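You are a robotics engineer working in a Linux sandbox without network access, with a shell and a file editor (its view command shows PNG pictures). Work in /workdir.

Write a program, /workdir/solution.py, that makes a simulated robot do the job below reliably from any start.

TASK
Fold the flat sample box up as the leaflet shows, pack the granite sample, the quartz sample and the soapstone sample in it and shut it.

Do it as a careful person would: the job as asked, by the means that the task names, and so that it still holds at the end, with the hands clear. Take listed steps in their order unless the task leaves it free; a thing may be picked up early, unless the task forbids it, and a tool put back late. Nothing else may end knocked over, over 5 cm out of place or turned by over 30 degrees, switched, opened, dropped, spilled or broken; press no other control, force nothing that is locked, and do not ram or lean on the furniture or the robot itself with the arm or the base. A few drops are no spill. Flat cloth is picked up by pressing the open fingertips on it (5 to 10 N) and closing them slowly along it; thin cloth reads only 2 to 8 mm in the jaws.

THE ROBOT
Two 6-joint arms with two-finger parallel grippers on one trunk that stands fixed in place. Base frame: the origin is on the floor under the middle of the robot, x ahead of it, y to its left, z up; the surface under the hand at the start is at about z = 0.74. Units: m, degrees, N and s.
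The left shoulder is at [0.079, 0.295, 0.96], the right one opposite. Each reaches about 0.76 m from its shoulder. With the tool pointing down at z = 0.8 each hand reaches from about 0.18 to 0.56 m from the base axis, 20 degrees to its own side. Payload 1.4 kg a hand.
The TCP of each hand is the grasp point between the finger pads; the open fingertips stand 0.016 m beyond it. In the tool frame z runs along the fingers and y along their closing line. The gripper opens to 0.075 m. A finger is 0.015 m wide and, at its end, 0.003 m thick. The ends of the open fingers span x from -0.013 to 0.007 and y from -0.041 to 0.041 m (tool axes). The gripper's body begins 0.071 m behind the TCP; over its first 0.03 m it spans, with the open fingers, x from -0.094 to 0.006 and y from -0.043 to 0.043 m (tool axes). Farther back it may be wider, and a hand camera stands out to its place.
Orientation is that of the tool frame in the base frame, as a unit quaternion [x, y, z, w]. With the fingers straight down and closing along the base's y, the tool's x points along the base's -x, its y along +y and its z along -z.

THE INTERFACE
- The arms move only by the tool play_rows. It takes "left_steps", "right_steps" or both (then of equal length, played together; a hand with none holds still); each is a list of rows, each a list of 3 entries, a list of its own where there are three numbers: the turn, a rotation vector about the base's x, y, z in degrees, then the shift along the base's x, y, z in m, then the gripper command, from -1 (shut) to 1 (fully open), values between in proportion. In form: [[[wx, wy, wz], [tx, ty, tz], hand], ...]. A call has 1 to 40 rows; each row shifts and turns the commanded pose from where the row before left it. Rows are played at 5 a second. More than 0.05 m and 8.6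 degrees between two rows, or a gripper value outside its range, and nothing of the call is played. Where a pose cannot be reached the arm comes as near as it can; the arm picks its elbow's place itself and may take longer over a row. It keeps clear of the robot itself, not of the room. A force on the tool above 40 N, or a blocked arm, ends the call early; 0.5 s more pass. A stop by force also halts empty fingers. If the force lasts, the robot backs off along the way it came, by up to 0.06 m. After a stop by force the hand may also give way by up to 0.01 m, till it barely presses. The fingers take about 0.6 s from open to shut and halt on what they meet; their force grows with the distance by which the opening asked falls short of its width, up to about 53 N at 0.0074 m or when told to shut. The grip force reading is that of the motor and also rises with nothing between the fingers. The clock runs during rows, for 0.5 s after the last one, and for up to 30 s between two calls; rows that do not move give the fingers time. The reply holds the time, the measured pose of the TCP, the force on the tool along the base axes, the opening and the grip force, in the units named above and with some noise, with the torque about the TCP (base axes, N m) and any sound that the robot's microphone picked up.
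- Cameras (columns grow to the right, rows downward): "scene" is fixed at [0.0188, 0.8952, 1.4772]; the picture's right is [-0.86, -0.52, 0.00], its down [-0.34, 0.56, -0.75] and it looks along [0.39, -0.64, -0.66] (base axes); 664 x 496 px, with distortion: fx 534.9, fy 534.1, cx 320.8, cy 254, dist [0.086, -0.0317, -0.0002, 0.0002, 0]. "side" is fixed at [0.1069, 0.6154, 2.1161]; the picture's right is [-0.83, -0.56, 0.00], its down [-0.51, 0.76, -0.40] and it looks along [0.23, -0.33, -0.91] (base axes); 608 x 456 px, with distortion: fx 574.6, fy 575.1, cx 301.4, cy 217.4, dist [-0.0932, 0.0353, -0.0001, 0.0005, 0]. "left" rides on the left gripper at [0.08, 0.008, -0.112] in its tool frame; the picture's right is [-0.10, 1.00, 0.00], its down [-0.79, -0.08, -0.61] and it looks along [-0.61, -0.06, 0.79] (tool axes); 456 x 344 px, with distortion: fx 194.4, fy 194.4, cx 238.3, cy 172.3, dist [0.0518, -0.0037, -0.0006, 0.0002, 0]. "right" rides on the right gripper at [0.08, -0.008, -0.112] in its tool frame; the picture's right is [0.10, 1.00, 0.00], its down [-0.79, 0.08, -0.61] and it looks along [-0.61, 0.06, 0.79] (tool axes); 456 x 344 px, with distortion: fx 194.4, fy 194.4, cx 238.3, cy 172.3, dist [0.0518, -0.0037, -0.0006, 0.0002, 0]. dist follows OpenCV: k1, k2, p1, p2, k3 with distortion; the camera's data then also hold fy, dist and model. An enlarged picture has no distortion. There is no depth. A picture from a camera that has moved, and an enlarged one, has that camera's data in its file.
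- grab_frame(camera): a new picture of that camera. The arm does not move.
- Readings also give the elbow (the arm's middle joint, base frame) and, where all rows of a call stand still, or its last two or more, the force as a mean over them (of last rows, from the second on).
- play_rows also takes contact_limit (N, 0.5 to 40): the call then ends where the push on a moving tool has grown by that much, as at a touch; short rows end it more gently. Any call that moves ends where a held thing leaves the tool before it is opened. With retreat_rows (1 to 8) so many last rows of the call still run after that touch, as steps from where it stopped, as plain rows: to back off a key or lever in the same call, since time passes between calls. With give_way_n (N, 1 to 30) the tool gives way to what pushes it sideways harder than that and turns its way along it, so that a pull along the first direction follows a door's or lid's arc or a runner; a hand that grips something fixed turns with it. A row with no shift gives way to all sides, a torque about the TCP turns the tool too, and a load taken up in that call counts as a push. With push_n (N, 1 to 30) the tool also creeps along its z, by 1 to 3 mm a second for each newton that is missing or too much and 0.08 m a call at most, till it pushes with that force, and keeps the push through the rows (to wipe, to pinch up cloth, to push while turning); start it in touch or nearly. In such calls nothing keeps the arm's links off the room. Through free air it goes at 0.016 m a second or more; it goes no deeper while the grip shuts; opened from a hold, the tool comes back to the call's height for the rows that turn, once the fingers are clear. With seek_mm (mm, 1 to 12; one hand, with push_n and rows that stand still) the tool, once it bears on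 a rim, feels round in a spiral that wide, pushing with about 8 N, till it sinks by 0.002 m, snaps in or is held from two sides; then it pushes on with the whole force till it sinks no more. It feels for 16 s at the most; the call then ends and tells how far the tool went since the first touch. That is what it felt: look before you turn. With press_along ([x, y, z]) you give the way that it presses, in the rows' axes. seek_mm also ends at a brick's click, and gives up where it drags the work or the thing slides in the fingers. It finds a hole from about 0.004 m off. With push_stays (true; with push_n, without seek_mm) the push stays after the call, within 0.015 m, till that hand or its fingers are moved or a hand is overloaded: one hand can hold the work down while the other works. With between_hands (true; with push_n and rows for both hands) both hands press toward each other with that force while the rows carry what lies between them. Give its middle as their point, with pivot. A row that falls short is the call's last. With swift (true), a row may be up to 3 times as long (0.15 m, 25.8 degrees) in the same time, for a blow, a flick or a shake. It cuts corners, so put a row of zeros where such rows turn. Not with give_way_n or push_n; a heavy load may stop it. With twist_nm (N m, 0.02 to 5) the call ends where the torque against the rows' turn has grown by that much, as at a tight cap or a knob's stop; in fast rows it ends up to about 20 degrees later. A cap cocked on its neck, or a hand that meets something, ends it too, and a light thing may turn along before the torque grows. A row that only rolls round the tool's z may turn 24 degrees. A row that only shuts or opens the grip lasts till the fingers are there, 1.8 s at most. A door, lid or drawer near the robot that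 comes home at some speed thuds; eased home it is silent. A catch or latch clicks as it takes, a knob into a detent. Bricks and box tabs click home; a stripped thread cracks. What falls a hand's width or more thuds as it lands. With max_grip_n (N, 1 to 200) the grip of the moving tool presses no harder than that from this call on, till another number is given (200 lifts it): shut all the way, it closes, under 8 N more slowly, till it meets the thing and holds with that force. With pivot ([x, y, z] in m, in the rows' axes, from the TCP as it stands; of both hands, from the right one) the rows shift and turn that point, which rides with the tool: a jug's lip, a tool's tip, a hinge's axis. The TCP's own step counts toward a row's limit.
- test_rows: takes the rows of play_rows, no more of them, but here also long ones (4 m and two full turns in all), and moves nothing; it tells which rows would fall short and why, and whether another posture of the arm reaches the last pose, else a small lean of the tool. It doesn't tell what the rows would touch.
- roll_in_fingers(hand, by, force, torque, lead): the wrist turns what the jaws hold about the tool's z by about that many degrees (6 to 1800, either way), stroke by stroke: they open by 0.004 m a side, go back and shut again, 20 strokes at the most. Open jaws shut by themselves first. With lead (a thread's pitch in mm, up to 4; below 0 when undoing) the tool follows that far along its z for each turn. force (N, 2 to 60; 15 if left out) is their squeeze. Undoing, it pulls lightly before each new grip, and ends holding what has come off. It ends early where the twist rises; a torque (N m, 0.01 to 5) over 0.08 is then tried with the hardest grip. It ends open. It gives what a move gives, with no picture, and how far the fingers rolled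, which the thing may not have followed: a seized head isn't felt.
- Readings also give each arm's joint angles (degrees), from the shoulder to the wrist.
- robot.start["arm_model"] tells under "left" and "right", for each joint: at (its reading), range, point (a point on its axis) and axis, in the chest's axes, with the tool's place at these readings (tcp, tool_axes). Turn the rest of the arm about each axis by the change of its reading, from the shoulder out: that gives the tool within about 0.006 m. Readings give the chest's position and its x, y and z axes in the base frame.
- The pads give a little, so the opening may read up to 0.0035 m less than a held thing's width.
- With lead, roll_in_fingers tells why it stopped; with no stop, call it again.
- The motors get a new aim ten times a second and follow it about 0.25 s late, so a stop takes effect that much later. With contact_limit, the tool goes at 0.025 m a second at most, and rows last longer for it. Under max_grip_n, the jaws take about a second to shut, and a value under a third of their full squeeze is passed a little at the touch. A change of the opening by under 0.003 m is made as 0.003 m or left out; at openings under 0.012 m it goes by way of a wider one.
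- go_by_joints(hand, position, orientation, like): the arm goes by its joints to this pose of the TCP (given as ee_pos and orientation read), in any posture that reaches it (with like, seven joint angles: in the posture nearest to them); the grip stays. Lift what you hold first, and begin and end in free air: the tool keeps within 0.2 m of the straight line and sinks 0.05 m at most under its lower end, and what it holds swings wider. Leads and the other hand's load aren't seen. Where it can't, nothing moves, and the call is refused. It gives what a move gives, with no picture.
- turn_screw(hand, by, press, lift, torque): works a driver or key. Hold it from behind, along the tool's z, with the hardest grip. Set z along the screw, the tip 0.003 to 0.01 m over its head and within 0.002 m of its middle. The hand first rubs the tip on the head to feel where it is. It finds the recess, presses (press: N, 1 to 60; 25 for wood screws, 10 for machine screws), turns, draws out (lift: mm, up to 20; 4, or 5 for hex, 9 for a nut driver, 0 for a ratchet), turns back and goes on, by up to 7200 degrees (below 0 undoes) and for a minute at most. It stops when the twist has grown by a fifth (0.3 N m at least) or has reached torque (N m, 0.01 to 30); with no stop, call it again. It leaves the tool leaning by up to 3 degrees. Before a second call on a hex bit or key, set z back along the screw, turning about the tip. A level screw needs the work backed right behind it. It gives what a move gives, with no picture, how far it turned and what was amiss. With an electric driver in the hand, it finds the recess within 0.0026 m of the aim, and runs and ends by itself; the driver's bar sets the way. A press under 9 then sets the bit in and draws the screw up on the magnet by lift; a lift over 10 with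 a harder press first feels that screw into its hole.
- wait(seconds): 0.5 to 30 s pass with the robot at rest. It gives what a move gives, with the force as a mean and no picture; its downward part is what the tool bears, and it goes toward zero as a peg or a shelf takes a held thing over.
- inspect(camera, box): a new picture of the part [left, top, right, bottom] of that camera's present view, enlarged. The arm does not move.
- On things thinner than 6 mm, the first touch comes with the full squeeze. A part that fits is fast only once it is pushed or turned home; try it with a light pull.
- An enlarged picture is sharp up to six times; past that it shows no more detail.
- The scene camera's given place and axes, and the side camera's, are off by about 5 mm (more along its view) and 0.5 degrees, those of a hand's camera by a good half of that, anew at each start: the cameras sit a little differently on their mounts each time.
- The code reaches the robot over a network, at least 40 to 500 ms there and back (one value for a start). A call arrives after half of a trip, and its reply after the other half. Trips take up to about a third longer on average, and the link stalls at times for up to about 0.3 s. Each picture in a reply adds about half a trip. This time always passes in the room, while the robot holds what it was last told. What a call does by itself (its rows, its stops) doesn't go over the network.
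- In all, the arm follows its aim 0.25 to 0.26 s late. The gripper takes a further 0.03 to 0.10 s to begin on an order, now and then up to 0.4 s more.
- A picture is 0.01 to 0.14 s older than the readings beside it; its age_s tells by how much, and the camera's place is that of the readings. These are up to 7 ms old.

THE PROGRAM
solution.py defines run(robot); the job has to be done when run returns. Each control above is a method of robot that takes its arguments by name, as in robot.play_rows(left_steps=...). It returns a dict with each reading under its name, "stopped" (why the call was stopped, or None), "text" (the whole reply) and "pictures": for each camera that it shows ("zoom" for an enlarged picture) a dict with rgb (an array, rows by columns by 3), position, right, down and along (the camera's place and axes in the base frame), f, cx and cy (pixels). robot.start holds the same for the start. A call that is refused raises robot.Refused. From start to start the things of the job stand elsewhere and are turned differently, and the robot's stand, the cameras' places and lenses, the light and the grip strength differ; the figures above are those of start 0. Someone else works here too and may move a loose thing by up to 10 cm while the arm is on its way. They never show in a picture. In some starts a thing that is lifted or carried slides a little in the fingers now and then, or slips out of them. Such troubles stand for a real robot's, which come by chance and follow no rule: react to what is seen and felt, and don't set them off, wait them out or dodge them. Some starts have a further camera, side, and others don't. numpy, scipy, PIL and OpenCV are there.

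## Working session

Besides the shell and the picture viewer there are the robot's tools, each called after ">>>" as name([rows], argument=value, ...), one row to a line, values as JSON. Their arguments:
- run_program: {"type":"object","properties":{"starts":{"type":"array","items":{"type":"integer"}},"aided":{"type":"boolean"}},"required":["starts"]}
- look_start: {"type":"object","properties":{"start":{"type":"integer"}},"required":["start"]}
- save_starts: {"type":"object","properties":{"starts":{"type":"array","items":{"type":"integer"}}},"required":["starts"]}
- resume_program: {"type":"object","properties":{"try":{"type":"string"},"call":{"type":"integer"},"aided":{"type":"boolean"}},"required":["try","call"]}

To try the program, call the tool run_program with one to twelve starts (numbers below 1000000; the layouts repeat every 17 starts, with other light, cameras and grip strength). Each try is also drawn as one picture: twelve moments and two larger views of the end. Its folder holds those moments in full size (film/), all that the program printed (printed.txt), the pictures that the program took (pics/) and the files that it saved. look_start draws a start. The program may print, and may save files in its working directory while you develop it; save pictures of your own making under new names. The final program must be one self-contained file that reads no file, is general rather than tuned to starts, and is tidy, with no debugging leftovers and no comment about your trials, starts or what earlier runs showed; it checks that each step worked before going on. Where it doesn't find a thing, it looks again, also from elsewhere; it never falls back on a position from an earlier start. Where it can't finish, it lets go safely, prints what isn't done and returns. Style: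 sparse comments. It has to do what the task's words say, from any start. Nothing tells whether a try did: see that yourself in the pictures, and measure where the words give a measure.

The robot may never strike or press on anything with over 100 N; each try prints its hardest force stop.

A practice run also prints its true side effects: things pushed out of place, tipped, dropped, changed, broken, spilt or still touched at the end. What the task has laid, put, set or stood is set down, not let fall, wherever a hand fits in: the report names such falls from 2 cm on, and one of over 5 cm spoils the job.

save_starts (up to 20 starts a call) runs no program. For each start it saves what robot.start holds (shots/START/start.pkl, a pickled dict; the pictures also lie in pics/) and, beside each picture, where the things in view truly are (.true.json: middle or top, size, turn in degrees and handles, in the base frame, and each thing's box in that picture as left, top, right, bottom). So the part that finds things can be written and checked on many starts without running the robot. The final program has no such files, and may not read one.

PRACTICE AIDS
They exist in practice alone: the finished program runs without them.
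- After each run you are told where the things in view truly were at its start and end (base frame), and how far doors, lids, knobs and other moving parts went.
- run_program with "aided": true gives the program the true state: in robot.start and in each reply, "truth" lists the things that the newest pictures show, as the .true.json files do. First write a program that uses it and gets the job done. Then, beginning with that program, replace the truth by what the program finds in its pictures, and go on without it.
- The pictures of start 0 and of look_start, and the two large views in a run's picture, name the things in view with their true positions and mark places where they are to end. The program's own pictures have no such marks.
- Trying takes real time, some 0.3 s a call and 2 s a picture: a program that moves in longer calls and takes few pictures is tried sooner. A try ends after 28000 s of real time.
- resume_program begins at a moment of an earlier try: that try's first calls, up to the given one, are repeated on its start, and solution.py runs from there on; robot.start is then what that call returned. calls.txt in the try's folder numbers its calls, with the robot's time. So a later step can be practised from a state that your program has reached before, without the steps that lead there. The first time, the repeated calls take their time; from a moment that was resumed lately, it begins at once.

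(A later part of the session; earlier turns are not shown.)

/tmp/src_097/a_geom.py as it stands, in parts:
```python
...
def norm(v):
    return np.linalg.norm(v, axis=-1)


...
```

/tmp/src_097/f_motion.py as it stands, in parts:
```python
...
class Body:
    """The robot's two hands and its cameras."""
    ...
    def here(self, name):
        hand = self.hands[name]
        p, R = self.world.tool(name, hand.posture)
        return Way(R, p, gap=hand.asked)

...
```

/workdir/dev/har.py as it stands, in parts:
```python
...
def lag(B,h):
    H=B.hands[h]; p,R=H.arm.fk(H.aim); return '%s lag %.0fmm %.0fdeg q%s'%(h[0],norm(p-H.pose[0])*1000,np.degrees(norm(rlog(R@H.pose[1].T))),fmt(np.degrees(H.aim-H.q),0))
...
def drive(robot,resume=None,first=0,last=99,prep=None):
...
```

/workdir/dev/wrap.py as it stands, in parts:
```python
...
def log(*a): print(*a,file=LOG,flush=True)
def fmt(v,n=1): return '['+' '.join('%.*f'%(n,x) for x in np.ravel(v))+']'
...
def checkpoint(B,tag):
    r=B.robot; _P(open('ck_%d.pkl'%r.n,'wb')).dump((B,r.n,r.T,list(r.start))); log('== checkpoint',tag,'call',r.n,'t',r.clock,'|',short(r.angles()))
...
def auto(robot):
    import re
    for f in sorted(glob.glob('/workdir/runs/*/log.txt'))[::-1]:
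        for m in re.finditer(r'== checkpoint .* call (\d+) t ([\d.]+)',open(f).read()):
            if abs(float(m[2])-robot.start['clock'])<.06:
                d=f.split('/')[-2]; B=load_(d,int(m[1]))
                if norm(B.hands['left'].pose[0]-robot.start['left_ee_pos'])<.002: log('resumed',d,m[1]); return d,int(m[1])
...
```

```bash
cd /workdir; cat dev/wrap.py dev/har.py dev/off.py mk.sh lg dev/show.py dev/looks.py
```

```text
# ================================================================ development harness
import pickle, glob, sys, io, traceback, time
np.set_printoptions(precision=4,suppress=True,linewidth=200)
LOG=open('log.txt','w')
def log(*a): print(*a,file=LOG,flush=True)
def fmt(v,n=1): return '['+' '.join('%.*f'%(n,x) for x in np.ravel(v))+']'
TRUE_NAME={'flap':'lid flap','front':'front wall','top':'wall top','inner':'inner wall','back':'back wall','left':'left side','right':'right side','left wing':'left lid wing','right wing':'right lid wing'}
class Proxy:
    def __init__(s,robot):
        s.r=robot; s.start=robot.start; s.Refused=robot.Refused; s.n=0; s.T={}; s.fresh={}; s.clock=0; s.note(robot.start)
    def note(s,r):
        if 'truth' in r:
            s.fresh={t['name'].replace('flat sample box ',''):t for t in r['truth']}; s.T.update(s.fresh)
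        s.clock=r.get('clock',getattr(s,'clock',0))
    def __getattr__(s,name):
        if name.startswith('_'): raise AttributeError(name)
        def f(**k):
            s.n+=1; r=getattr(s.r,name)(**k); s.note(r)
            odd={a:b for a,b in r.items() if a not in s.start and a not in('truth','pictures') and not any(w in a for w in('stops so far','stopped','allow a turn','taken','times;','mean force','mean_force'))}
            if r.get('stopped') or odd: log('   #%d'%s.n,name,'STOP' if r.get('stopped') else '',str(r.get('stopped') or '')[:160],str(odd)[:260])
            for line in r.get('text','').split('\n'):
                if any(w in line.lower() for w in ('click','sound','heard','thud','crack','snap')): log('   #%d'%s.n,'SOUND',line[:200])
            return r
        return f
    def angles(s): return {n:s.T[TRUE_NAME.get(n,n)]['now'] for n in NAMES[1:] if 'now' in s.T.get(TRUE_NAME.get(n,n),{})}
def short(d): return ' '.join('%s=%.0f'%(''.join(w[0] for w in n.split()) if ' ' in n else n,a) for n,a in d.items() if abs(a)>.9)
class _P(pickle.Pickler):
    def persistent_id(s,o):
        if isinstance(o,Proxy): return 'robot'
        if isinstance(o,type) and globals().get(o.__name__) is o and o.__name__ not in('Rotation','cKDTree'): return o.__name__
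    def reducer_override(s,o):
        c=type(o)
        if not isinstance(o,(type,Proxy)) and globals().get(c.__name__) is c and hasattr(o,'__dict__') and c.__name__ not in('Rotation','cKDTree'):
            import copyreg; return copyreg._reconstructor,(c,object,None),o.__dict__
        return NotImplemented
class _U(pickle.Unpickler):
    def persistent_load(s,i): return s.robot if i=='robot' else globals()[i]
def checkpoint(B,tag):
    r=B.robot; _P(open('ck_%d.pkl'%r.n,'wb')).dump((B,r.n,r.T,list(r.start))); log('== checkpoint',tag,'call',r.n,'t',r.clock,'|',short(r.angles()))
def restore(robot,run,n):
    u=_U(open(glob.glob('/workdir/runs/%s*/ck_%d.pkl'%(run,n))[0],'rb')); u.robot=robot
    B,robot.n,T,keys=u.load(); robot.T={**T,**robot.T}; robot.start={**dict.fromkeys(keys),**robot.start}; [B.__dict__.setdefault(k,v) for k,v in DEFAULTS.items()]; return B
def dump(o,name): _P(open(name,'wb')).dump(o)
def lag_log(B,rows,reply):
    for h in SIDE:
        H=B.hands[h]; p,R=H.arm.fk(H.aim); d=norm(p-H.pose[0]); a=np.degrees(norm(rlog(R@H.pose[1].T)))
        if not reply['stopped'] and d>.15 and d>LAGMAX[0]+.003 or not reply['stopped'] and a>27 and a>LAGMAX[1]+.5:
            LAGMAX[:]=np.maximum(LAGMAX,(d,a))
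            if LAGS: log('   lagmax #%d'%B.robot.n,lag(B,h))
LAGMAX=np.zeros(2); LAGS=False
def auto(robot):
    import re
    for f in sorted(glob.glob('/workdir/runs/*/log.txt'))[::-1]:
        for m in re.finditer(r'== checkpoint .* call (\d+) t ([\d.]+)',open(f).read()):
            if abs(float(m[2])-robot.start['clock'])<.06:
                d=f.split('/')[-2]; B=load_(d,int(m[1]))
                if norm(B.hands['left'].pose[0]-robot.start['left_ee_pos'])<.002: log('resumed',d,m[1]); return d,int(m[1])
def load_(run,n):
    u=_U(open(glob.glob('/workdir/runs/%s*/ck_%d.pkl'%(run,n))[0],'rb')); u.robot=None; return u.load()[0]
def after(B,name,tag=None):
    f=getattr(type(B),name)
    def g(s,*a,**k):
        r=f(s,*a,**k); s.args=a; checkpoint(s,tag or name); return r
    setattr(type(B),name,g)
DEFAULTS={'clicks':0}
def where(B,tag):
    B.picture('scene',B.box.rim()); t=truebox(B); box=B.box
    log('   @',tag,'#%d'%B.robot.n,'true',fmt(np.array(t['centre'][:2])*1000,0),t['yaw'],'est',fmt(box.p[:2]*1000,0),'%.1f'%box.yaw,*['%s tip %s F %s'%(h[0],fmt(B.here(h).tip*1000-[0,0,740],0),fmt(B.hands[h].force,0)) for h in SIDE],lag(B,'right'))
def spy(B,name):
    f=getattr(type(B),name)
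    def g(s,*a,**k):
        try: return f(s,*a,**k)
        finally: where(s,name)
    setattr(type(B),name,g)
WATCH=('front','top','inner','back','lid','flap','left front ear'); TRACE=set(); SAVE=False; FILM=set()
def truebox(B): return B.robot.T.get('flat sample box')
def lag(B,h):
    H=B.hands[h]; p,R=H.arm.fk(H.aim); return '%s lag %.0fmm %.0fdeg q%s'%(h[0],norm(p-H.pose[0])*1000,np.degrees(norm(rlog(R@H.pose[1].T))),fmt(np.degrees(H.aim-H.q),0))
def relax_log(B,h):
    H=B.hands[h]; k=abs(H.aim-H.q)/FRICTION
    if k.max()>5: log('   relax #%d'%B.robot.n,h,fmt(np.degrees(H.aim-H.q)))
def settle_log(B,h,way):
    m=(B.here(h).p-way.p)*1000
    if norm(m)>6: log('   settle #%d'%B.robot.n,sys._getframe(2).f_code.co_name,fmt(m))
def pry_log(B,h,panel,L,angle):
    if not VERBOSE: return
    H=B.hands[h]; w=B.here(h); e=[(w.p+w.R@fingertip(s*L.k,H.gap)-L.pivot) for s in(-1,1)]
    log('     pry %.0f true %.1f gap %.1f sq %.0f'%(angle,B.robot.angles()[panel],H.gap*1000,H.squeeze),'inner',fmt([e[0]@L.out*1000,e[0][2]*1000+1.5]),'outer',fmt([e[1]@L.out*1000,e[1][2]*1000+1.5]),'F',fmt([H.force@L.out,H.force[2]],0),'box',fmt(((np.array(truebox(B)['centre'])-B.box.p)@L.out*1000),1))
def trace(B,h,i,miss,extra):
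    if sys._getframe(2).f_code.co_name in TRACE:
        H=B.hands[h]; R=B.box.R; a=B.robot.angles()
        log('    ~',i,'miss',fmt(miss@R*1000),'gap %.1f sq %.0f'%(H.gap*1000,H.squeeze),'x',fmt(extra@R),short({n:a[n] for n in a if n in WATCH}),'box',fmt(((np.array(truebox(B)['centre'])-B.box.p)@R*1000)[:2],0))
def state(B,h,tag,*names):
    r=B.robot; H=B.hands[h]; box=B.box; a=r.angles()
    if any(w in tag for w in FILM): B.picture('scene',box.rim())
    log(tag,'#%d'%r.n,'tip',fmt((B.here(h).tip-box.p)@box.R*1000,0),'gap %.1f sq %.0f'%(H.gap*1000,H.squeeze),'F',fmt(H.force@box.R,0),' '.join('%.0f'%a[n] for n in names if n in a))
def log_stone(B,n,s):
    t=B.robot.T.get(n+' sample')
    if s is None or t is None: return log('  stone',n,s and '%.2f'%s.score,t and t['centre'])
    log('  stone',n,'%.2f'%s.score,'err',fmt((s.p-t['centre'])[:2]@rot(Z,s.yaw)[:2,:2]*1000,0),'%.0f'%wrap(s.yaw-t['yaw'],180),'true',fmt((np.array(t['centre'])-B.box.p)@B.box.R*1000,0),t.get('tilt'))
def log_stones(B,found):
    for n in TINTS: log_stone(B,n,B.stones.get(n))
def on_trouble(B,t):
    log('   at #%d'%B.robot.n,short(B.robot.angles()))
    if STRICT: raise SystemExit
STRICT=False; VERBOSE=False
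def review_log(B,name,shapes,scores):
    A=np.array([s[name] for s in shapes]); t=B.robot.angles()[name]; far=abs(A-t)>20
    if VERBOSE or scores[~far].max()<scores[far].max()+8 or scores.max()>scores[0]+5: log('  review',name,'est %.0f best %.0f true %.0f'%(A[0],A[scores.argmax()],t),'sc %.0f near %.0f far %.0f'%(scores[0],scores[~far].max(),scores[far].max()))
_trial,_accept=World.trial,World.accept
def trial(W,views,shapes,pose=None):
    r=_trial(W,views,shapes,pose); CUR.robot.shapes=shapes; return r
def accept(W,views,tr,least=.3):
    r=CUR.robot; shapes=r.shapes; before=(W.x.copy(),W.cov.copy()); ok=_accept(W,views,tr,least); t=truebox(CUR); box=W.box; a=r.angles(); share=tr[0]; sc=getattr(W,'scores',None)
    if SAVE and (shapes or not ok or SAVE>1): dump((W.arms,before,[slim(v) for v in views],shapes,a,t),'look_%d.pkl'%r.n)
    off={n:box.angle[n]-a[n] for n in a if abs(box.angle[n]-a[n])>(5.5 if 'ear' not in n else 10) and not(n in('top','inner') and a.get('top',0)>60 and abs(box.angle['top']+box.angle['inner']-a['top']-a.get('inner',0))<12)}
    err=t and np.r_[(box.p-t['centre'])[:2]*1000,wrap(box.yaw-t['yaw'])]
    new=set(off)-getattr(r,'off',set()) if 'off' in r.__dict__ else off; r.off=set(off)
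    if (shapes and (VERBOSE or sc[1]>sc[0]+7)) or new or not ok or share<.4 or (t and norm(err)>10):
        log('  look #%d'%r.n,''.join(v.name[:2] for v in views),'%.2f'%share,'' if ok else 'NO',fmt(err,0) if t else '',' '.join('%.0f/%.0f'%(box.angle[n],a.get(n,-99)) for n in (shapes[0] if shapes else ())),('sc %.0f %.0f %s'%(sc[0],sc[1],fmt(list(sc[2].values()),0)) if shapes else ''),('OFF '+short(off)) if off else '')
    return ok
def slim(v):
    import copy; v=copy.copy(v); v.light=v.warmth=None; return v
World.trial=trial; World.accept=accept
_hinit=Hand.__init__
def drive(robot,resume=None,first=0,last=99,prep=None):
    global CUR
    t0=time.time(); robot=Proxy(robot)
    CUR=B=restore(robot,*resume) if resume else Job(robot)
    if prep: prep(B)
    try:
        for i,(what,*step) in list(enumerate(B.steps()))[first:last+1]:
            B.attempt(B.steps()[:i+1])
            if 'steps' not in B.__dict__: checkpoint(B,'%d %s (%.0fs)'%(i,what,time.time()-t0))
        print('DONE')
    except Trouble as t: log('GAVE UP',t); print('GAVE UP',t)
    except SystemExit: print('STRICT')
    except Exception: log(traceback.format_exc()); print('CRASH')
    t=truebox(B); log('end',short(robot.angles()))
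exec(open('/workdir/dev/env3.py').read())
def trace(*a): pass
def state(*a): pass
class Fake:
    def __init__(s,i): s.start=start(i); s.Refused=Exception
class NoRoom:
    def distance(s,P,tall=False): return np.full(P.shape[:-1],1.)
def mk(x,y,yaw,ang={}):
    s=np.zeros(5+len(NAMES)); s[:3]=x,y,TABLE; s[5]=np.radians(yaw); return Box(s).folded(ang)
WALLS={'left':84,'right':84}; EARED={**WALLS,**{n:88 for n in EARS}}
TRAY={n:90 for n in NAMES if 'ear' in n or n in('left','right','front','top','inner')}
READY={**TRAY,'left wing':92,'right wing':92,'flap':55}
def rateall(B,x,y,yaw):
    m=lambda a: mk(x,y,yaw,a); r=[B.plan_crease(m({}),n)[0] for n in SIDE]
    r+=[B.plan_ears(m(WALLS),EARS)[0],B.plan_front(m(EARED))[0]]
    r+=[B.plan_crease(m(TRAY),n)[0] for n in('left wing','right wing')]+[B.plan_crease(m({**READY,'flap':0}),'flap')[0]]
    r+=[B.plan_swing(m(READY))[0],B.plan_sweep(m(READY))[0]]
    b=m({**READY,'back':90,'lid':70}); r+=[B.rate('left',[horn_way(b,42),horn_way(b,-5)],[b,m(TRAY)])]
    return np.array(r)
def log_stones(*a): pass
def log_stone(*a): pass
def job_of(i):
    B0,V,T=load('/tmp/sv%d.pkl'%i); B=Job(Fake(i)); B.world=B0.world; B.room=B0.room; B.hands=B0.hands; return B,V,T
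def relax_log(*a): pass
def job(i):
    f=sorted(glob.glob('/workdir/runs/0[5-9]?_start%d/ck_21.pkl'%i)+glob.glob('/workdir/runs/1??_start%d/ck_21.pkl'%i))
    if f:
        B=load(f[-1])[0]; B.robot=Fake(i); return B
    return job_of(i)[0]
def settle_log(*a): pass
def review_log(*a): pass
#!/bin/bash
cd /workdir; (for f in src/*.py; do cat $f; echo; echo; done; cat dev/wrap.py dev/har.py -) > solution.py; python3 -m py_compile solution.py
#!/bin/bash
# lg [run prefix glob] [width]
for d in $(ls -d /workdir/runs/${1:-$(ls /workdir/runs | tail -1 | cut -c1-3)}*); do echo "#### $(basename $d)"; sed 's/np.float64//g; s/; the commanded pose is now the measured one//; s/ (the readings are from after the stop)//; s/ {.stopped in row.*//' $d/log.txt | grep -v "play_rows   {'stops so far" | cut -c1-${2:-170}; done
exec(open('/workdir/dev/looks.py').read())
def overlay(v,box,scale=2):
    im=cv2.resize(v.rgb,None,fx=scale,fy=scale,interpolation=cv2.INTER_CUBIC).copy()
    m=cv2.resize(v.blind,None,fx=scale,fy=scale,interpolation=cv2.INTER_NEAREST)>0; im[m]=(im[m]*.6+np.array([0,0,90])).astype(np.uint8)
    e=Edges(v,box); off,found=e.search(2.5*e.sigma)
    for uv,h,f in zip(e.uv,e.half,found):
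        cv2.line(im,tuple(((uv-h+.5)*scale*16).astype(int)),tuple(((uv+h+.5)*scale*16).astype(int)),(0,255,0) if f else (255,0,0),1,cv2.LINE_AA,4)
    return im
def sheet(ims,w=700,path='/tmp/a.png',cols=2):
    ims=[cv2.resize(i,(w,w*3//4),interpolation=cv2.INTER_AREA) for i in ims]
    while len(ims)%cols: ims.append(ims[0]*0)
    cv2.imwrite(path,np.vstack([np.hstack(ims[i:i+cols]) for i in range(0,len(ims),cols)])[...,::-1])
def truebox_of(W,a,t):
    b=W.box.folded(a); return b.placed(np.array(t['centre']),t['yaw']) if t else b
if __name__=='__main__' and len(sys.argv)>2:
    ims=[]
    for tag,W,views,shapes,a,t in looks(sys.argv[1]):
        if tag.split(':')[1] in sys.argv[2:]:
            for v in views: v.p,v.R=W.camera(v,W.x)
            ims+=[overlay(v,W.box) for v in views[:2]]
            tr=W.trial(views,shapes); W.x,W.cov=tr[1:]
            for v in views: v.p,v.R=W.camera(v,W.x)
            ims+=[overlay(v,W.box) for v in views[:2]]; print(tag,tr[0],short(W.box.angle),'|',short(a))
    sheet(ims)
exec(open('/workdir/dev/off.py').read())
import sys
def fat(v):
    soft=cv2.GaussianBlur(v.rgb.astype(np.float32),(0,0),.6); v.light=np.log(soft.mean(2)+25); v.warmth=(soft[...,0]-soft[...,2])/(soft.sum(2)+120); return v
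def looks(pat):
    for f in sorted(glob.glob('/workdir/runs/%s*/look_*.pkl'%pat),key=lambda f:(f.split('/')[3],int(f.split('_')[-1][:-4]))):
        arms,(x,cov),views,shapes,a,t=load(f); W=World.__new__(World); W.arms,W.x,W.cov=arms,x,cov
        yield f.split('/')[3][:3]+':'+f.split('_')[-1][:-4],W,[fat(v) for v in views],shapes,a,t
```

```bash
cd /workdir; ./lg 097_start4 200 | tail -50; ./lg 097_start12 200 | tail -42
```

```text
  bend left wing 30->165 #525 tip [-65 199 17] gap 10.5 sq 0 F [0 -3 28] 162
crease right wing left (0, 8, 1) 0.58
  look #532 le 0.40 NO [-5 2 -0]   
  look #538 le 0.38 NO [-4 1 -0]   
   #547 play_rows STOP stopped in row 5 (left hand): the arm was blocked (hand on something outside) {}
TROUBLE the left hand met too much resistance
   at #547 front=89 top=95 inner=84 left=90 lfe=90 lbe=85 lw=92 right=90 rfe=90 rbe=88
locate ['0.56']
  stone granite 0.62 err [-4 3] 0 true [53 14 13] 0
  stone quartz 0.82 err [3 -1] 0 true [-57 10 13] 0
  stone soapstone 0.76 err [3 -2] -2 true [-3 8 13] 0
crease right wing left (0.025, 0, 1) 0.57
   #582 play_rows STOP stopped in row 5 (left hand): the force on the tool passed its limit at 47 N {}
TROUBLE the left hand met too much resistance
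   at #582 front=89 top=95 inner=84 left=90 lfe=90 lbe=85 lw=92 right=90 rfe=90 rbe=88
locate ['0.58']
  stone granite 0.68 err [-4 3] -1 true [53 14 13] 0
  stone quartz 0.78 err [3 -1] -0 true [-57 10 13] 0
  stone soapstone 0.71 err [3 -2] -0 true [-3 8 13] 0
crease right wing left (0.025, 0, 1) 0.57
   #617 play_rows STOP stopped in row 5 (left hand): the force on the tool passed its limit at 46 N {}
TROUBLE the left hand met too much resistance
   at #617 front=89 top=95 inner=84 left=90 lfe=90 lbe=85 lw=92 right=90 rfe=90 rbe=88
locate ['0.58']
  stone granite 0.61 err [-4 2] -1 true [54 14 13] 0
  stone quartz 0.77 err [3 -1] 0 true [-57 10 13] 0
  stone soapstone 0.74 err [3 -2] -1 true [-3 8 13] 0
crease right wing left (0.025, 0, 1) 0.57
   #652 play_rows STOP stopped in row 6 (left hand): the arm was blocked (hand on something outside) {}
TROUBLE the left hand met too much resistance
   at #652 front=89 top=95 inner=84 left=90 lfe=90 lbe=85 lw=92 right=90 rfe=90 rbe=88
locate ['0.53']
  stone granite 0.62 err [-4 2] -2 true [53 14 13] 0
  stone quartz 0.84 err [4 -1] 1 true [-57 10 13] 0
  stone soapstone 0.76 err [3 -2] -2 true [-3 8 13] 0
crease right wing left (0.025, 0, 1) 0.57
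   #687 play_rows STOP stopped in row 6 (left hand): the force on the tool passed its limit at 56 N {}
TROUBLE the left hand met too much resistance
   at #687 front=89 top=95 inner=84 left=90 lfe=90 lbe=85 lw=92 right=90 rfe=90 rbe=88
locate ['0.57']
  stone granite 0.70 err [-4 3] -1 true [53 14 13] 0
  stone quartz 0.78 err [3 -1] -0 true [-57 10 13] 0
  stone soapstone 0.73 err [3 -2] -0 true [-3 8 13] 0
crease right wing left (0.025, 0, 1) 0.57
  look #715 le 0.39 NO [-4 1 0]   
   #726 play_rows STOP stopped in row 5 (left hand): the force on the tool passed its limit at 47 N {}
TROUBLE the left hand met too much resistance
   at #726 front=89 top=95 inner=84 left=90 lfe=90 lbe=85 lw=92 right=90 rfe=90 rbe=88
GAVE UP the left hand met too much resistance
end front=89 top=95 inner=84 left=90 lfe=90 lbe=85 lw=92 right=90 rfe=90 rbe=88
TROUBLE the box is not where it was
   at #355 front=89 top=79 inner=100 left=88 lfe=90 lbe=86 right=90 rfe=90 rbe=81
locate ['0.30']
  look #379 rileleleleleleririscsi 0.30  [0 -40 -0] 8/89 50/79 45/100 sc 465 498 [0 45 45] OFF front=-82 top=-30 inner=-54 back=20 lid=-33 flap=-25 lfe=-93 lbe=-98 lw=8 right=-11 rfe=-85 rbe=-83
  look #379 rileleleleleleririscsi 0.33  [0 -40 -0]   OFF front=-82 top=-31 inner=-54 back=21 lid=-33 flap=-25 lfe=-93 lbe=-98 lw=7 right=-11 rfe=-86 rbe=-82
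  review left est 86 best 88 true 88 sc 149 near 151 far 10
  review right est 79 best 76 true 90 sc 105 near 106 far 69
  review left front ear est -3 best -4 true 90 sc 72 near 25 far 73
  review left back ear est -12 best -8 true 86 sc 10 near -4 far 13
  review right front ear est 4 best 4 true 90 sc 42 near 21 far 42
  review right back ear est -2 best 112 true 81 sc 18 near 13 far 20
  look #379 rileleleleleleririscsi 0.32  [1 -40 -0]   OFF front=-82 top=-31 inner=-54 back=21 lid=-34 flap=-26 lfe=-93 lbe=-98 lw=6 right=-11 rfe=-86 rbe=-82
  stone granite 0.66 err [-1 2] -0 true [42 400 24] 0
  stone quartz 0.61 err [0 -2] -1 true [-35 414 24] 0
  stone soapstone 0.59 err [-7 -0] -2 true [-112 427 24] 0
ears {'left front ear': 0, 'left back ear': 12, 'right front ear': 0, 'right back ear': 12} 0.81
   relax #381 right [0.2 2.6 -5.8 3.2 1.3 -0.4]
  look #382 ri 0.02 NO [1 -40 -0]   OFF front=-82 top=-31 inner=-54 back=21 lid=-34 flap=-26 lfe=-93 lbe=-98 lw=6 right=-11 rfe=-86 rbe=-82
  look #386 riscsi 0.22 NO [1 -40 -0]   OFF front=-82 top=-31 inner=-54 back=21 lid=-34 flap=-26 lfe=-93 lbe=-98 lw=6 right=-11 rfe=-86 rbe=-82
TROUBLE the box is not where it was
   at #386 front=89 top=79 inner=100 left=88 lfe=90 lbe=86 right=90 rfe=90 rbe=81
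locate ['0.32']
  look #410 rileleleleleleririscsi 0.32  [1 -40 0] 10/89 47/79 50/100 sc 403 453 [20 32 32] OFF front=-79 top=-33 inner=-50 back=20 lid=-33 flap=-25 lfe=-93 lbe=-99 right=-11 rfe=-85 rbe=-82
  look #410 rileleleleleleririscsi 0.35  [1 -41 -0]   OFF front=-80 top=-34 inner=-48 back=20 lid=-33 flap=-25 lfe=-93 lbe=-99 right=-12 rfe=-86 rbe=-82
  review left est 86 best 84 true 88 sc 143 near 144 far 17
  review right est 78 best 76 true 90 sc 83 near 86 far 59
  review left front ear est -3 best -4 true 90 sc 66 near 5 far 66
  review left back ear est -13 best -8 true 86 sc 10 near -2 far 14
  review right front ear est 4 best 0 true 90 sc 34 near 11 far 35
  review right back ear est -1 best -24 true 81 sc 3 near 1 far 7
  look #410 rileleleleleleririscsi 0.34  [1 -41 -0]   OFF front=-80 top=-35 inner=-47 back=20 lid=-33 flap=-25 lfe=-93 lbe=-99 right=-12 rfe=-86 rbe=-82
  stone granite 0.67 err [-1 2] 0 true [43 399 24] 0
  stone quartz 0.64 err [0 -5] 1 true [-34 414 24] 0
  stone soapstone 0.56 err [4 3] 0 true [-111 427 24] 0
ears {'left front ear': 0, 'left back ear': 12, 'right front ear': 0, 'right back ear': 12} 0.79
   relax #411 left [1.3 -0.8 0.7 -0.7 0.6 0.4]
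  look #413 ri 0.03 NO [1 -41 -0]   OFF front=-80 top=-35 inner=-47 back=20 lid=-33 flap=-25 lfe=-93 lbe=-99 right=-12 rfe=-86 rbe=-82
  look #417 riscsi 0.25 NO [1 -41 -0]   OFF front=-80 top=-35 inner=-47 back=20 lid=-33 flap=-25 lfe=-93 lbe=-99 right=-12 rfe=-86 rbe=-82
TROUBLE the box is not where it was
   at #417 front=89 top=79 inner=100 left=88 lfe=90 lbe=86 right=90 rfe=90 rbe=81
GAVE UP the box is not where it was
end front=89 top=79 inner=100 left=88 lfe=90 lbe=86 right=90 rfe=90 rbe=81
```

```bash
cd /workdir; ./lg 097_start4 200 | sed -n '1,200p' | grep -n -i "checkpoint\|bench\|drag\|crease\|TROUBLE\|STOP\|reach" | head -40; ./lg 097_start6 200 | head -75
```

```text
6:== checkpoint 0 find the blank (85s) call 21 t 30.8 | 
7:crease left left (0, 0, 1) 1.00
12:crease right left (0, 0, -1) 1.00
16:== checkpoint 1 raise the side walls (295s) call 110 t 216.3 | left=81 lfe=-8 lbe=-8 right=80 rfe=-1 rbe=-1
17:bench [0.371 0.354 -188.000] 0.65 cost 0.27 
18:drag left ('right', 0, 0, 1) 18 18 [0.046 -0.090 80.238]
37:== checkpoint 2 fold the ears in (555s) call 198 t 404.3 | top=1 inner=1 left=79 lfe=86 lbe=85 right=79 rfe=97 rbe=88
38:bench [0.335 0.342 -184.000] 0.58 cost 0.46 
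39:drag left ('left', 0, 0, -1) 4 4 [0.059 0.005 -6.529]
40:   #199 play_rows   {'left hand out of reach, approached as far as the arm can': 'row 17 (row 17: joint 4 at its end (1 is at the shoulder); short by 0.012 m and 4.0 degrees)'}
41:TROUBLE the left hand was stopped on its way
53:bench [0.335 0.342 -180.000] 0.65 cost 0.53 
54:drag left ('left', 0, -18, -1) 5 5 [0.060 0.006 -10.436]
58:   #293 play_rows STOP stopped in row 2 (left hand): the held thing left the tool {}
59:   #294 play_rows STOP stopped in row 16 (left hand): the held thing left the tool {}
60:   #295 play_rows STOP stopped in row 1 (left hand): the held thing left the tool {}
72:== checkpoint 3 fold the front wall (973s) call 344 t 692.4 | front=89 top=95 inner=84 left=90 lfe=90 lbe=85 right=90 rfe=90 rbe=88
103:== checkpoint 4 pack the samples (1193s) call 449 t 896.5 | front=89 top=95 inner=84 left=90 lfe=90 lbe=85 right=90 rfe=90 rbe=88
104:bench [0.359 0.342 -188.000] 0.65 cost 0.27 
105:drag left ('left', 0, 0, 1) 3 3 [-0.018 0.004 8.136]
106:crease left wing left (0, 0, 1) 1.00
113:crease right wing left (0, 8, 1) 0.58
116:   #547 play_rows STOP stopped in row 5 (left hand): the arm was blocked (hand on something outside) {}
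117:TROUBLE the left hand met too much resistance
123:crease right wing left (0.025, 0, 1) 0.57
124:   #582 play_rows STOP stopped in row 5 (left hand): the force on the tool passed its limit at 47 N {}
125:TROUBLE the left hand met too much resistance
131:crease right wing left (0.025, 0, 1) 0.57
132:   #617 play_rows STOP stopped in row 5 (left hand): the force on the tool passed its limit at 46 N {}
133:TROUBLE the left hand met too much resistance
139:crease right wing left (0.025, 0, 1) 0.57
140:   #652 play_rows STOP stopped in row 6 (left hand): the arm was blocked (hand on something outside) {}
141:TROUBLE the left hand met too much resistance
147:crease right wing left (0.025, 0, 1) 0.57
148:   #687 play_rows STOP stopped in row 6 (left hand): the force on the tool passed its limit at 56 N {}
149:TROUBLE the left hand met too much resistance
155:crease right wing left (0.025, 0, 1) 0.57
157:   #726 play_rows STOP stopped in row 5 (left hand): the force on the tool passed its limit at 47 N {}
158:TROUBLE the left hand met too much resistance
#### 097_start6
locate ['0.74', '0.18']
  stone granite 0.57 err [-1 3] -0 true [184 -143 24] 0
  stone quartz 0.62 err [3 3] -0 true [254 -178 24] 0
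  stone soapstone 0.49 err [-12 4] -1 true [324 -212 24] 0
== checkpoint 0 find the blank (91s) call 21 t 35.2 | 
crease left left (0, -16, 1) 0.68
  bend left 0->27 #33 tip [-98 7 15] gap 44.8 sq 0 F [-7 -3 22] 3
  bend left 3->39 #46 tip [-103 8 22] gap 59.4 sq 9 F [-8 -2 24] 37
  bend left 12->71 #57 tip [-96 8 26] gap 51.8 sq 0 F [-9 -2 24] 68
  bend left 30->90 #67 tip [-91 8 24] gap 45.1 sq 0 F [-9 -3 23] 85
  bend left 40->150 #78 tip [-73 7 17] gap 16.7 sq 5 F [-4 0 23] 141
bench [0.383 0.318 -176.000] 0.65 cost 0.00 
drag left ('left', 0, 0, -1) 23 23 [0.089 -0.162 110.663]
  look #84 le 0.59  [-9 4 -1]   
crease right left (0, 0, 1) 0.78
   #103 play_rows STOP stopped in row 1 (left hand): the arm was blocked (hand on something outside) {}
  bend right 0->9 #104 tip [110 0 7] gap 51.3 sq 13 F [9 -3 30] 9
   settle #110 bend [-7.8 0.5 -2.1]
   #112 play_rows STOP stopped in row 4 (left hand): the force on the tool passed its limit at 40 N {}
TROUBLE the left hand met too much resistance
   at #112 left=80 lfe=-1 lbe=-1
locate ['0.80']
  review left est 78 best 76 true 80 sc 451 near 459 far 235
  review right est 2 best 2 true 0 sc 208 near 208 far 154
  review left front ear est -3 best 0 true -1 sc 113 near 116 far 64
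  review left back ear est -1 best 4 true -1 sc 115 near 116 far 81
  review right front ear est 1 best 0 true 0 sc 47 near 47 far 29
  review right back ear est -0 best -0 true 0 sc 46 near 46 far 24
  stone granite 0.59 err [-5 2] -2 true [-11 393 24] 0
  stone quartz 0.63 err [2 1] -0 true [-5 470 24] 0
  stone soapstone 0.49 err [-13 5] -0 true [1 548 24] 0
crease right left (0, 0, 1) 0.79
   #145 play_rows STOP stopped in row 9 (left hand): the arm was blocked (hand on something outside) {}
TROUBLE the left hand met too much resistance
   at #145 left=80 lfe=-1 lbe=-1
   relax #150 left [0.6 1.9 -3.3 2.8 -1.3 0.4]
locate ['0.80']
  review left est 78 best 76 true 80 sc 352 near 357 far 149
  review right est 2 best 8 true 0 sc 162 near 166 far 134
  review left front ear est -2 best 0 true -1 sc 89 near 92 far 48
  review left back ear est -1 best -1 true -1 sc 96 near 96 far 57
  review right front ear est 1 best 0 true 0 sc 38 near 38 far 23
  review right back ear est 0 best 4 true 0 sc 37 near 44 far 26
  stone granite 0.55 err [-5 3] 1 true [-10 392 24] 0
  stone quartz 0.60 err [1 1] 1 true [-4 470 24] 0
  stone soapstone 0.46 err [0 2] -1 true [2 548 24] 0
crease right left (0, 0, 1) 0.79
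   relax #172 left [-0.2 1.4 0.5 -2.3 -1.3 0.1]
   #179 play_rows STOP stopped in row 1 (left hand): the arm was blocked (hand on something outside) {}
  bend right 2->11 #180 tip [113 -1 7] gap 61.3 sq 13 F [9 -4 32] 12
   settle #186 bend [-8.7 0.9 -1.6]
   #191 play_rows STOP stopped in row 1 (left hand): the arm was blocked (hand on something outside) {}
  bend right 3->39 #195 tip [105 -2 19] gap 59.7 sq 9 F [8 -1 27] 37
   #201 play_rows STOP stopped in row 1 (left hand): the force on the tool passed its limit at 40 N {}
   #205 play_rows   {'left hand out of reach, approached as far as the arm can': "row 8 (row 8: the arm would meet the robot's body; short by 0.003 m and 1.0 degrees)"}
  bend right 16->75 #206 tip [98 1 23] gap 49.1 sq 0 F [8 0 16] 68
  look #209 lesc 0.74  [-4 -4 0] 26/32 sc 59 67 [20] OFF right=-6
   settle #212 bend [-6.6 -1.2 -1.1]
  bend right 26->86 #215 tip [90 -1 21] gap 45.9 sq 0 F [7 -1 18] 89
   #224 play_rows STOP stopped in row 3 (left hand): the force on the tool passed its limit at 40 N {}
TROUBLE the left hand met too much resistance
   at #224 left=79 lfe=-1 lbe=-1 right=44
locate ['0.76']
  look #250 rileleleleleleririscsi 0.76  [-3 -4 0] 37/44 sc 107 122 [28] OFF right=-7
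  review left est 78 best 76 true 79 sc 428 near 435 far 192
  review right est 37 best 28 true 44 sc 107 near 125 far 112
  review left front ear est -2 best 0 true -1 sc 113 near 115 far 65
  review left back ear est -1 best 0 true -1 sc 113 near 113 far 76
  review right front ear est 1 best 8 true 0 sc 29 near 33 far 16
  review right back ear est -0 best 0 true 0 sc 36 near 38 far 25
  stone granite 0.59 err [-1 2] -1 true [-16 390 24] 0
  stone quartz 0.64 err [1 2] -1 true [-10 468 24] 0
  stone soapstone 0.46 err [-5 2] -0 true [-5 545 24] 0
crease right left (0, 0, 1) 0.79
```

```bash
cd /workdir; ls runs/097_start6 | head -30; sed -n '98,113p' runs/097_start6/calls.txt | cut -c1-420; grep -h "blocked" runs/0[6-9]*/log.txt | sed 's/.*stopped in row [0-9]* //' | cut -c1-90 | sort | uniq -c
```

```text
calls.txt
ck_21.pkl
ck_277.pkl
ck_459.pkl
ck_552.pkl
ck_644.pkl
ck_847.pkl
ck_867.pkl
ck_914.pkl
film
film.png
log.txt
look_107.pkl
look_138.pkl
look_171.pkl
look_183.pkl
look_198.pkl
look_209.pkl
look_218.pkl
look_250.pkl
look_265.pkl
look_276.pkl
look_284.pkl
look_294.pkl
look_297.pkl
look_310.pkl
look_312.pkl
look_323.pkl
look_325.pkl
look_336.pkl
98 229.4 s grab_frame
99 230.7 s play_rows
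100 231.8 s play_rows
101 232.9 s play_rows
102 235.4 s play_rows
103 241.7 s play_rows
104 245.5 s play_rows
105 248.0 s play_rows
106 248.4 s grab_frame
107 248.9 s inspect
108 250.7 s play_rows
109 251.1 s grab_frame
110 252.4 s play_rows
111 253.9 s play_rows
112 255.4 s play_rows
113 256.9 s play_rows
      8 (left hand): the arm was blocked (hand on something outside); the commanded pose is now th
     42 (right hand): the arm was blocked (hand on something outside); the commanded pose is now t
```

```bash
cd /workdir; cat >> dev/har.py <<'E'
FORCES=99
_follow=Body.follow
def follow(B,paths,**k):
    try: return _follow(B,paths,**k)
    finally:
        for h,ways in paths.items():
            H=B.hands[h]; ask=sum((f for _,f in ways[-1].pushes),np.zeros(3))
            if norm(H.force)>FORCES or B.jammed:
                log('    F #%d'%B.robot.n,sys._getframe(1).f_code.co_name,sys._getframe(2).f_code.co_name,'ask',fmt(-ask,0),'read',fmt(H.force,0),'off',fmt((B.here(h).tip-ways[-1].tip)*1000,0),'q',fmt(np.degrees(H.q),0),lag(B,h))
Body.follow=follow
def before(B,name,tag=None):
    f=getattr(type(B),name)
    def g(s,*a,**k):
        s.args=a; checkpoint(s,'before %s %s'%(name,a[:1])); return f(s,*a,**k)
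    setattr(type(B),name,g)
E
./mk.sh <<'E'
STRICT=True; FORCES=15; VERBOSE=True
def run(robot):
    def prep(B): before(B,'crease')
    drive(robot,auto(robot),1,1,prep)
E
```

```text
(no output)
```

>>> resume_program(try="097_start6", call=21, aided=true)

```text
start 6: the program crashed; ended at 37 s after 0 calls; force stops 0; side effects: none; picture: runs/098_start6/film.png
truly, at the start (base frame, m): flat sample box middle [0.481, 0.151, 0.741], turned -65.0 degrees; granite sample middle [0.425, -0.078, 0.764], turned -89.0 degrees; flat sample box inside top [0.482, 0.151, 0.743], turned -65.0 degrees; quartz sample middle [0.424, -0.156, 0.764], turned -94.0 degrees; soapstone sample middle [0.423, -0.234, 0.764], turned -90.0 degrees; flat sample box inner wall middle [0.343, 0.085, 0.741], turned to 0.0 degrees (shut 90.0, open 0.0); flat sample box wall top middle [0.365, 0.096, 0.741], turned to -0.0 degrees (shut 90.0, open 0.0); stone sample board middle [0.424, -0.156, 0.747], turned -91.0 degrees; flat sample box front wall middle [0.387, 0.106, 0.741], turned to -0.0 degrees (shut 90.0, open 0.0); flat sample box left front ear middle [0.335, 0.212, 0.741], turned to -0.0 degrees (shut 90.0, open 0.0); flat sample box right front ear middle [0.436, -0.001, 0.741], turned to -0.0 degrees (shut 90.0, open 0.0); flat sample box left side middle [0.43, 0.257, 0.741], turned to 0.0 degrees (shut 90.0, open 0.0); flat sample box right side middle [0.531, 0.044, 0.741], turned to 0.0 degrees (shut 90.0, open 0.0); flat sample box back wall middle [0.574, 0.195, 0.741], turned to -0.0 degrees (shut 90.0, open 0.0); flat sample box left back ear middle [0.523, 0.301, 0.741], turned to 0.0 degrees (shut 90.0, open 0.0); flat sample box right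 back ear middle [0.624, 0.088, 0.741], turned to 0.0 degrees (shut 90.0, open 0.0)
truly, at the end (base frame, m): flat sample box middle [0.481, 0.151, 0.741], turned -65.0 degrees; granite sample middle [0.425, -0.078, 0.764], turned -89.0 degrees; flat sample box inside top [0.482, 0.151, 0.743], turned -65.0 degrees; quartz sample middle [0.424, -0.156, 0.764], turned -94.0 degrees; soapstone sample middle [0.423, -0.234, 0.764], turned -90.0 degrees; stone sample board middle [0.424, -0.156, 0.747], turned -91.0 degrees
truly, parts that move: flat sample box inner wall turns from 90 (shut) to 0 (open) degrees: 0 at the start, 0 to 0 on the way, 0 at the end; flat sample box wall top turns from 90 (shut) to 0 (open) degrees: -0 at the start, -0 to -0 on the way, -0 at the end; flat sample box front wall turns from 90 (shut) to 0 (open) degrees: -0 at the start, -0 to -0 on the way, -0 at the end; flat sample box left front ear turns from 90 (shut) to 0 (open) degrees: -0 at the start, -0 to -0 on the way, -0 at the end; flat sample box right front ear turns from 90 (shut) to 0 (open) degrees: -0 at the start, -0 to -0 on the way, -0 at the end; flat sample box left side turns from 90 (shut) to 0 (open) degrees: 0 at the start, 0 to 0 on the way, 0 at the end; flat sample box right side turns from 90 (shut) to 0 (open) degrees: 0 at the start, 0 to 0 on the way, 0 at the end; flat sample box back wall turns from 90 (shut) to 0 (open) degrees: -0 at the start, -0 to -0 on the way, -0 at the end
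Traceback (most recent call last):
  File "solution.py", line 2390, in run
    drive(robot,auto(robot),1,1,prep)
    ~~~~~^^^^^^^^^^^^^^^^^^^^^^^^^^^^
  File "solution.py", line 2361, in drive
    CUR=B=restore(robot,*resume) if resume else Job(robot)
                                                ~~~^^^^^^^
  File "solution.py", line 1893, in __init__
    super().__init__(robot)
    ~~~~~~~~~~~~~~~~^^^^^^^
  File "solution.py", line 1128, in __init__
    super().__init__(robot)
    ~~~~~~~~~~~~~~~~^^^^^^^
  File "solution.py", line 914, in __init__
    self.hands = {name: Hand(robot.start, name) for name in SIDE}
                        ~~~~^^^^^^^^^^^^^^^^^^^
  File "solution.py", line 857, in __init__
    camera = View(start['pictures'][name])
                  ~~~~~~~~~~~~~~~~~^^^^^^
KeyError: 'left'
```

```bash
cd /workdir; ./mk.sh <<'E'
STRICT=True; FORCES=15; VERBOSE=True
def run(robot):
    def prep(B): before(B,'crease')
    drive(robot,('097_start6',21),1,1,prep)
E
```

```text
(no output)
```

>>> resume_program(try="097_start6", call=21, aided=true)

```text
start 6: the program ran to its end; ended at 288 s after 122 calls; force stops 1, the hardest at 40 N; side effects: sample box is still touched; picture: runs/099_start6/film.png
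truly, at the start (base frame, m): flat sample box middle [0.481, 0.151, 0.741], turned -65.0 degrees; granite sample middle [0.425, -0.078, 0.764], turned -89.0 degrees; flat sample box inside top [0.482, 0.151, 0.743], turned -65.0 degrees; quartz sample middle [0.424, -0.156, 0.764], turned -94.0 degrees; soapstone sample middle [0.423, -0.234, 0.764], turned -90.0 degrees; flat sample box inner wall middle [0.343, 0.085, 0.741], turned to 0.0 degrees (shut 90.0, open 0.0); flat sample box wall top middle [0.365, 0.096, 0.741], turned to -0.0 degrees (shut 90.0, open 0.0); stone sample board middle [0.424, -0.156, 0.747], turned -91.0 degrees; flat sample box front wall middle [0.387, 0.106, 0.741], turned to -0.0 degrees (shut 90.0, open 0.0); flat sample box left front ear middle [0.335, 0.212, 0.741], turned to -0.0 degrees (shut 90.0, open 0.0); flat sample box right front ear middle [0.436, -0.001, 0.741], turned to -0.0 degrees (shut 90.0, open 0.0); flat sample box left side middle [0.43, 0.257, 0.741], turned to 0.0 degrees (shut 90.0, open 0.0); flat sample box right side middle [0.531, 0.044, 0.741], turned to 0.0 degrees (shut 90.0, open 0.0); flat sample box back wall middle [0.574, 0.195, 0.741], turned to -0.0 degrees (shut 90.0, open 0.0); flat sample box left back ear middle [0.523, 0.301, 0.741], turned to 0.0 degrees (shut 90.0, open 0.0); flat sample box right back ear middle [0.624, 0.088, 0.741], turned to 0.0 degrees (shut 90.0, open 0.0)
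truly, at the end (base frame, m): flat sample box middle [0.39, 0.315, 0.741], turned -175.0 degrees; granite sample middle [0.425, -0.078, 0.764], turned -89.0 degrees; flat sample box inside top [0.391, 0.314, 0.743], turned -175.0 degrees; quartz sample middle [0.424, -0.156, 0.764], turned -94.0 degrees; soapstone sample middle [0.423, -0.234, 0.764], turned -90.0 degrees; flat sample box right side middle [0.278, 0.306, 0.755], turned to 40.2 degrees (shut 90.0, open 0.0); flat sample box right front ear middle [0.27, 0.411, 0.755], turned to 0.2 degrees (shut 90.0, open 0.0); flat sample box right back ear middle [0.286, 0.204, 0.755], turned to 0.0 degrees (shut 90.0, open 0.0); flat sample box front wall middle [0.382, 0.418, 0.742], turned to 0.2 degrees (shut 90.0, open 0.0); flat sample box back wall middle [0.399, 0.212, 0.742], turned to 0.0 degrees (shut 90.0, open 0.0); flat sample box wall top middle [0.38, 0.443, 0.742], turned to 0.0 degrees (shut 90.0, open 0.0); flat sample box inner wall middle [0.378, 0.468, 0.742], turned to 0.0 degrees (shut 90.0, open 0.0); flat sample box right lid wing middle [0.299, 0.103, 0.742], turned to 0.0 degrees (shut 90.0, open 0.0); flat sample box left side middle [0.491, 0.323, 0.763], turned to 77.5 degrees (shut 90.0, open 0.0); flat sample box lid middle [0.406, 0.115, 0.742], turned to -0.0 degrees (shut 90.0, open 0.0); flat sample box left front ear middle [0.483, 0.428, 0.762], turned to -0.4 degrees (shut 90.0, open 0.0)
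truly, parts that move: flat sample box inner wall turns from 90 (shut) to 0 (open) degrees: 0 at the start, 0 to 0 on the way, 0 at the end; flat sample box wall top turns from 90 (shut) to 0 (open) degrees: -0 at the start, -0 to -0 on the way, 0 at the end; flat sample box front wall turns from 90 (shut) to 0 (open) degrees: -0 at the start, -0 to 0.2 on the way, 0.2 at the end; flat sample box left front ear turns from 90 (shut) to 0 (open) degrees: -0 at the start, -6.3 to -0 on the way, -0.4 at the end; flat sample box right front ear turns from 90 (shut) to 0 (open) degrees: -0 at the start, -0 to 0.2 on the way, 0.2 at the end; flat sample box left side turns from 90 (shut) to 0 (open) degrees: 0 at the start, 0 to 137.4 on the way, 77.5 at the end; flat sample box right side turns from 90 (shut) to 0 (open) degrees: 0 at the start, 0 to 81 on the way, 40.2 at the end; flat sample box back wall turns from 90 (shut) to 0 (open) degrees: -0 at the start, -0.2 to -0 on the way, 0 at the end
STRICT
```

```bash
cd /workdir; ./lg 099 220 | grep -v "look #" | tail -60
```

```text
     pry 9 true 9.5 gap 63.7 sq 17 inner [-22.3 9.5] outer [41.3 13.6] F [7 25] box [1.7]
    F #33 bend crease ask [-3 6 22] read [-6 7 24] off [-3 0 4] q [12 39 103 30 106 35] l lag 52mm 5deg q[2 6 2 -4 -3 1]
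     pry 18 true 18.0 gap 63.2 sq 12 inner [-22.5 9.3] outer [39.8 19.7] F [9 24] box [0.8]
    F #34 bend crease ask [-3 6 22] read [-6 4 22] off [-0 -5 2] q [15 43 98 36 110 37] l lag 52mm 5deg q[1 6 2 -6 -5 2]
     pry 27 true 3.8 gap 48.9 sq 0 inner [-22.3 9.5] outer [25.0 21.7] F [6 22] box [0.8]
  bend left 0->27 #34 tip [-98 4 16] gap 48.9 sq 0 F [-6 -3 22] 4
    F #42 work bend ask [-0 -0 27] read [2 -3 30] off [1 1 2] q [6 36 114 17 97 31] l lag 101mm 18deg q[-1 8 4 5 3 -1]
     pry 4 true 3.8 gap 74.5 sq 0 inner [-25.9 6.7] outer [48.6 4.1] F [-4 30] box [-1.6]
     pry 4 true 3.7 gap 64.8 sq 9 inner [-21.1 6.7] outer [43.7 4.3] F [-2 29] box [1.1]
    F #44 bend crease ask [-3 6 22] read [-6 7 27] off [2 3 5] q [10 37 108 24 102 33] l lag 58mm 7deg q[2 6 2 -2 -2 1]
     pry 13 true 14.0 gap 64.0 sq 14 inner [-22.4 9.9] outer [41.4 14.6] F [9 27] box [1.1]
    F #45 bend crease ask [-3 6 22] read [-5 7 25] off [1 3 4] q [12 39 104 29 106 34] l lag 56mm 6deg q[2 7 1 -4 -4 2]
     pry 22 true 21.9 gap 63.5 sq 9 inner [-22.0 9.6] outer [40.6 20.0] F [8 25] box [1.1]
    F #46 bend crease ask [-3 6 22] read [-7 7 24] off [0 4 4] q [14 42 98 36 112 37] l lag 58mm 6deg q[2 6 1 -6 -6 2]
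     pry 31 true 30.3 gap 61.8 sq 9 inner [-21.1 9.8] outer [38.4 26.5] F [10 24] box [1.1]
    F #47 bend crease ask [-3 6 22] read [-5 7 24] off [-1 5 4] q [16 46 92 42 116 39] l lag 64mm 9deg q[1 6 1 -9 -8 3]
     pry 40 true 36.4 gap 58.9 sq 9 inner [-19.1 9.9] outer [35.5 32.1] F [8 24] box [1.1]
  bend left 4->40 #47 tip [-104 8 21] gap 58.9 sq 9 F [-8 -2 24] 36
   settle #53 bend [-5.9 0.1 -3.6]
    F #57 work bend ask [-0 -0 20] read [-2 0 24] off [-0 -1 4] q [6 35 114 17 96 31] l lag 86mm 16deg q[-0 7 3 4 5 -2]
    F #58 bend crease ask [-3 6 22] read [-6 7 24] off [-3 3 3] q [21 58 74 63 125 46] l lag 88mm 15deg q[2 6 0 -15 -10 4]
  bend left 13->71 #58 tip [-96 5 26] gap 50.8 sq 0 F [-9 -2 24] 71
    F #68 work bend ask [-0 -0 20] read [-2 -1 24] off [-1 1 5] q [6 35 114 18 96 31] l lag 85mm 15deg q[-0 7 3 4 5 -2]
    F #69 bend crease ask [-2 5 22] read [-6 7 24] off [-4 4 4] q [21 59 72 64 125 46] l lag 88mm 15deg q[1 6 0 -15 -10 5]
  bend left 31->91 #69 tip [-90 5 24] gap 45.6 sq 0 F [-8 -2 24] 88
    F #79 work bend ask [-0 -0 20] read [-2 0 25] off [-0 2 5] q [7 36 112 20 98 31] l lag 84mm 15deg q[-0 7 3 4 4 -1]
    F #80 bend crease ask [-1 3 22] read [-3 5 24] off [-3 4 5] q [22 62 67 66 124 47] l lag 91mm 14deg q[1 7 0 -15 -10 5]
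    F #81 bend crease ask [-1 3 22] read [-1 4 24] off [-4 5 6] q [23 64 65 68 124 48] l lag 94mm 16deg q[1 6 1 -17 -11 5]
    F #82 bend crease ask [-1 3 22] read [-3 5 24] off [-4 5 6] q [23 64 64 68 124 48] l lag 94mm 16deg q[1 6 1 -17 -11 5]
  bend left 40->147 #82 tip [-74 5 17] gap 17.5 sq 3 F [-6 -0 24] 137
bench [0.383 0.318 -176.000] 0.65 cost 0.00 
drag left ('left', 0, 0, -1) 23 23 [0.089 -0.162 110.625]
== checkpoint before crease ('right',) call 97 t 195.6 | left=78
crease right left (0, 0, 1) 0.79
   settle #103 bend [-7.0 -0.1 -2.2]
   #107 play_rows   {'left hand out of reach, approached as far as the arm can': "row 7 (row 7: the arm would meet the robot's body; short by 0.004 m and 1.0 degrees)"}
    F #107 work bend ask [-0 -0 27] read [-3 0 31] off [-5 -0 2] q [-15 15 150 15 90 80] l lag 48mm 10deg q[-0 5 2 1 7 -1]
     pry 0 true 0.1 gap 74.8 sq 0 inner [-21.2 4.4] outer [53.5 2.0] F [3 31] box [-7.0]
     pry 0 true 0.2 gap 62.4 sq 14 inner [-19.5 4.3] outer [42.8 1.4] F [3 28] box [-6.0]
    F #109 bend crease ask [-7 -0 22] read [-8 2 26] off [-3 1 3] q [-14 19 142 23 90 81] l lag 31mm 7deg q[1 4 -0 -7 6 3]
     pry 9 true 9.8 gap 61.8 sq 13 inner [-20.2 5.7] outer [41.5 9.7] F [8 26] box [-7.0]
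    F #110 bend crease ask [-7 -0 22] read [-9 2 25] off [-3 0 2] q [-13 23 135 32 91 82] l lag 43mm 9deg q[1 4 -0 -10 5 3]
     pry 18 true 18.4 gap 61.3 sq 9 inner [-19.6 6.0] outer [40.8 16.3] F [9 25] box [-7.0]
    F #111 bend crease ask [-7 -0 22] read [-9 1 25] off [-4 0 2] q [-12 27 129 39 92 83] l lag 57mm 12deg q[0 4 -1 -13 4 4]
     pry 27 true 26.4 gap 60.2 sq 12 inner [-18.7 6.5] outer [39.4 22.4] F [9 25] box [-7.0]
    F #112 bend crease ask [-7 -0 22] read [-8 -0 24] off [-5 0 3] q [-12 32 122 47 93 84] l lag 71mm 15deg q[0 3 -1 -17 4 4]
     pry 36 true 34.8 gap 58.3 sq 9 inner [-17.4 7.1] outer [36.8 28.6] F [8 24] box [-7.0]
  bend right 0->36 #112 tip [106 -0 18] gap 58.3 sq 9 F [8 -0 24] 35
   #122 play_rows   {'left hand out of reach, approached as far as the arm can': "row 8 (row 8: the arm would meet the robot's body; short by 0.006 m and 1.0 degrees)"}
    F #122 work bend ask [-0 -0 20] read [-1 0 23] off [-4 2 4] q [-15 15 149 16 90 81] l lag 50mm 10deg q[-0 5 2 3 5 0]
    F #123 bend crease ask [-6 -0 22] read [-8 1 17] off [-11 1 3] q [-10 46 104 67 94 86] l lag 81mm 17deg q[0 3 -2 -17 1 3]
  bend right 15->73 #123 tip [103 -2 24] gap 51.3 sq 0 F [8 -1 17] 60
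    F #132 work bend ask [-0 -0 20] read [-1 1 24] off [-2 0 2] q [-15 15 149 16 89 80] l lag 57mm 12deg q[0 5 2 4 6 -0]
    F #133 bend crease ask [-5 -0 22] read [-8 1 17] off [-6 0 2] q [-10 46 103 67 93 86] l lag 78mm 15deg q[0 3 -2 -16 2 3]
  bend right 28->87 #133 tip [94 -1 21] gap 46.2 sq 0 F [8 -2 17] 81
   #143 play_rows STOP stopped in row 3 (left hand): the force on the tool passed its limit at 40 N {}
    F #143 work bend ask [-0 -0 20] read [-0 1 0] off [-4 1 1] q [-14 15 148 16 90 81] l lag 0mm 0deg q[0 0 0 0 0 0]
TROUBLE the left hand met too much resistance
   at #143 left=78 right=40
end left=78 right=40
```

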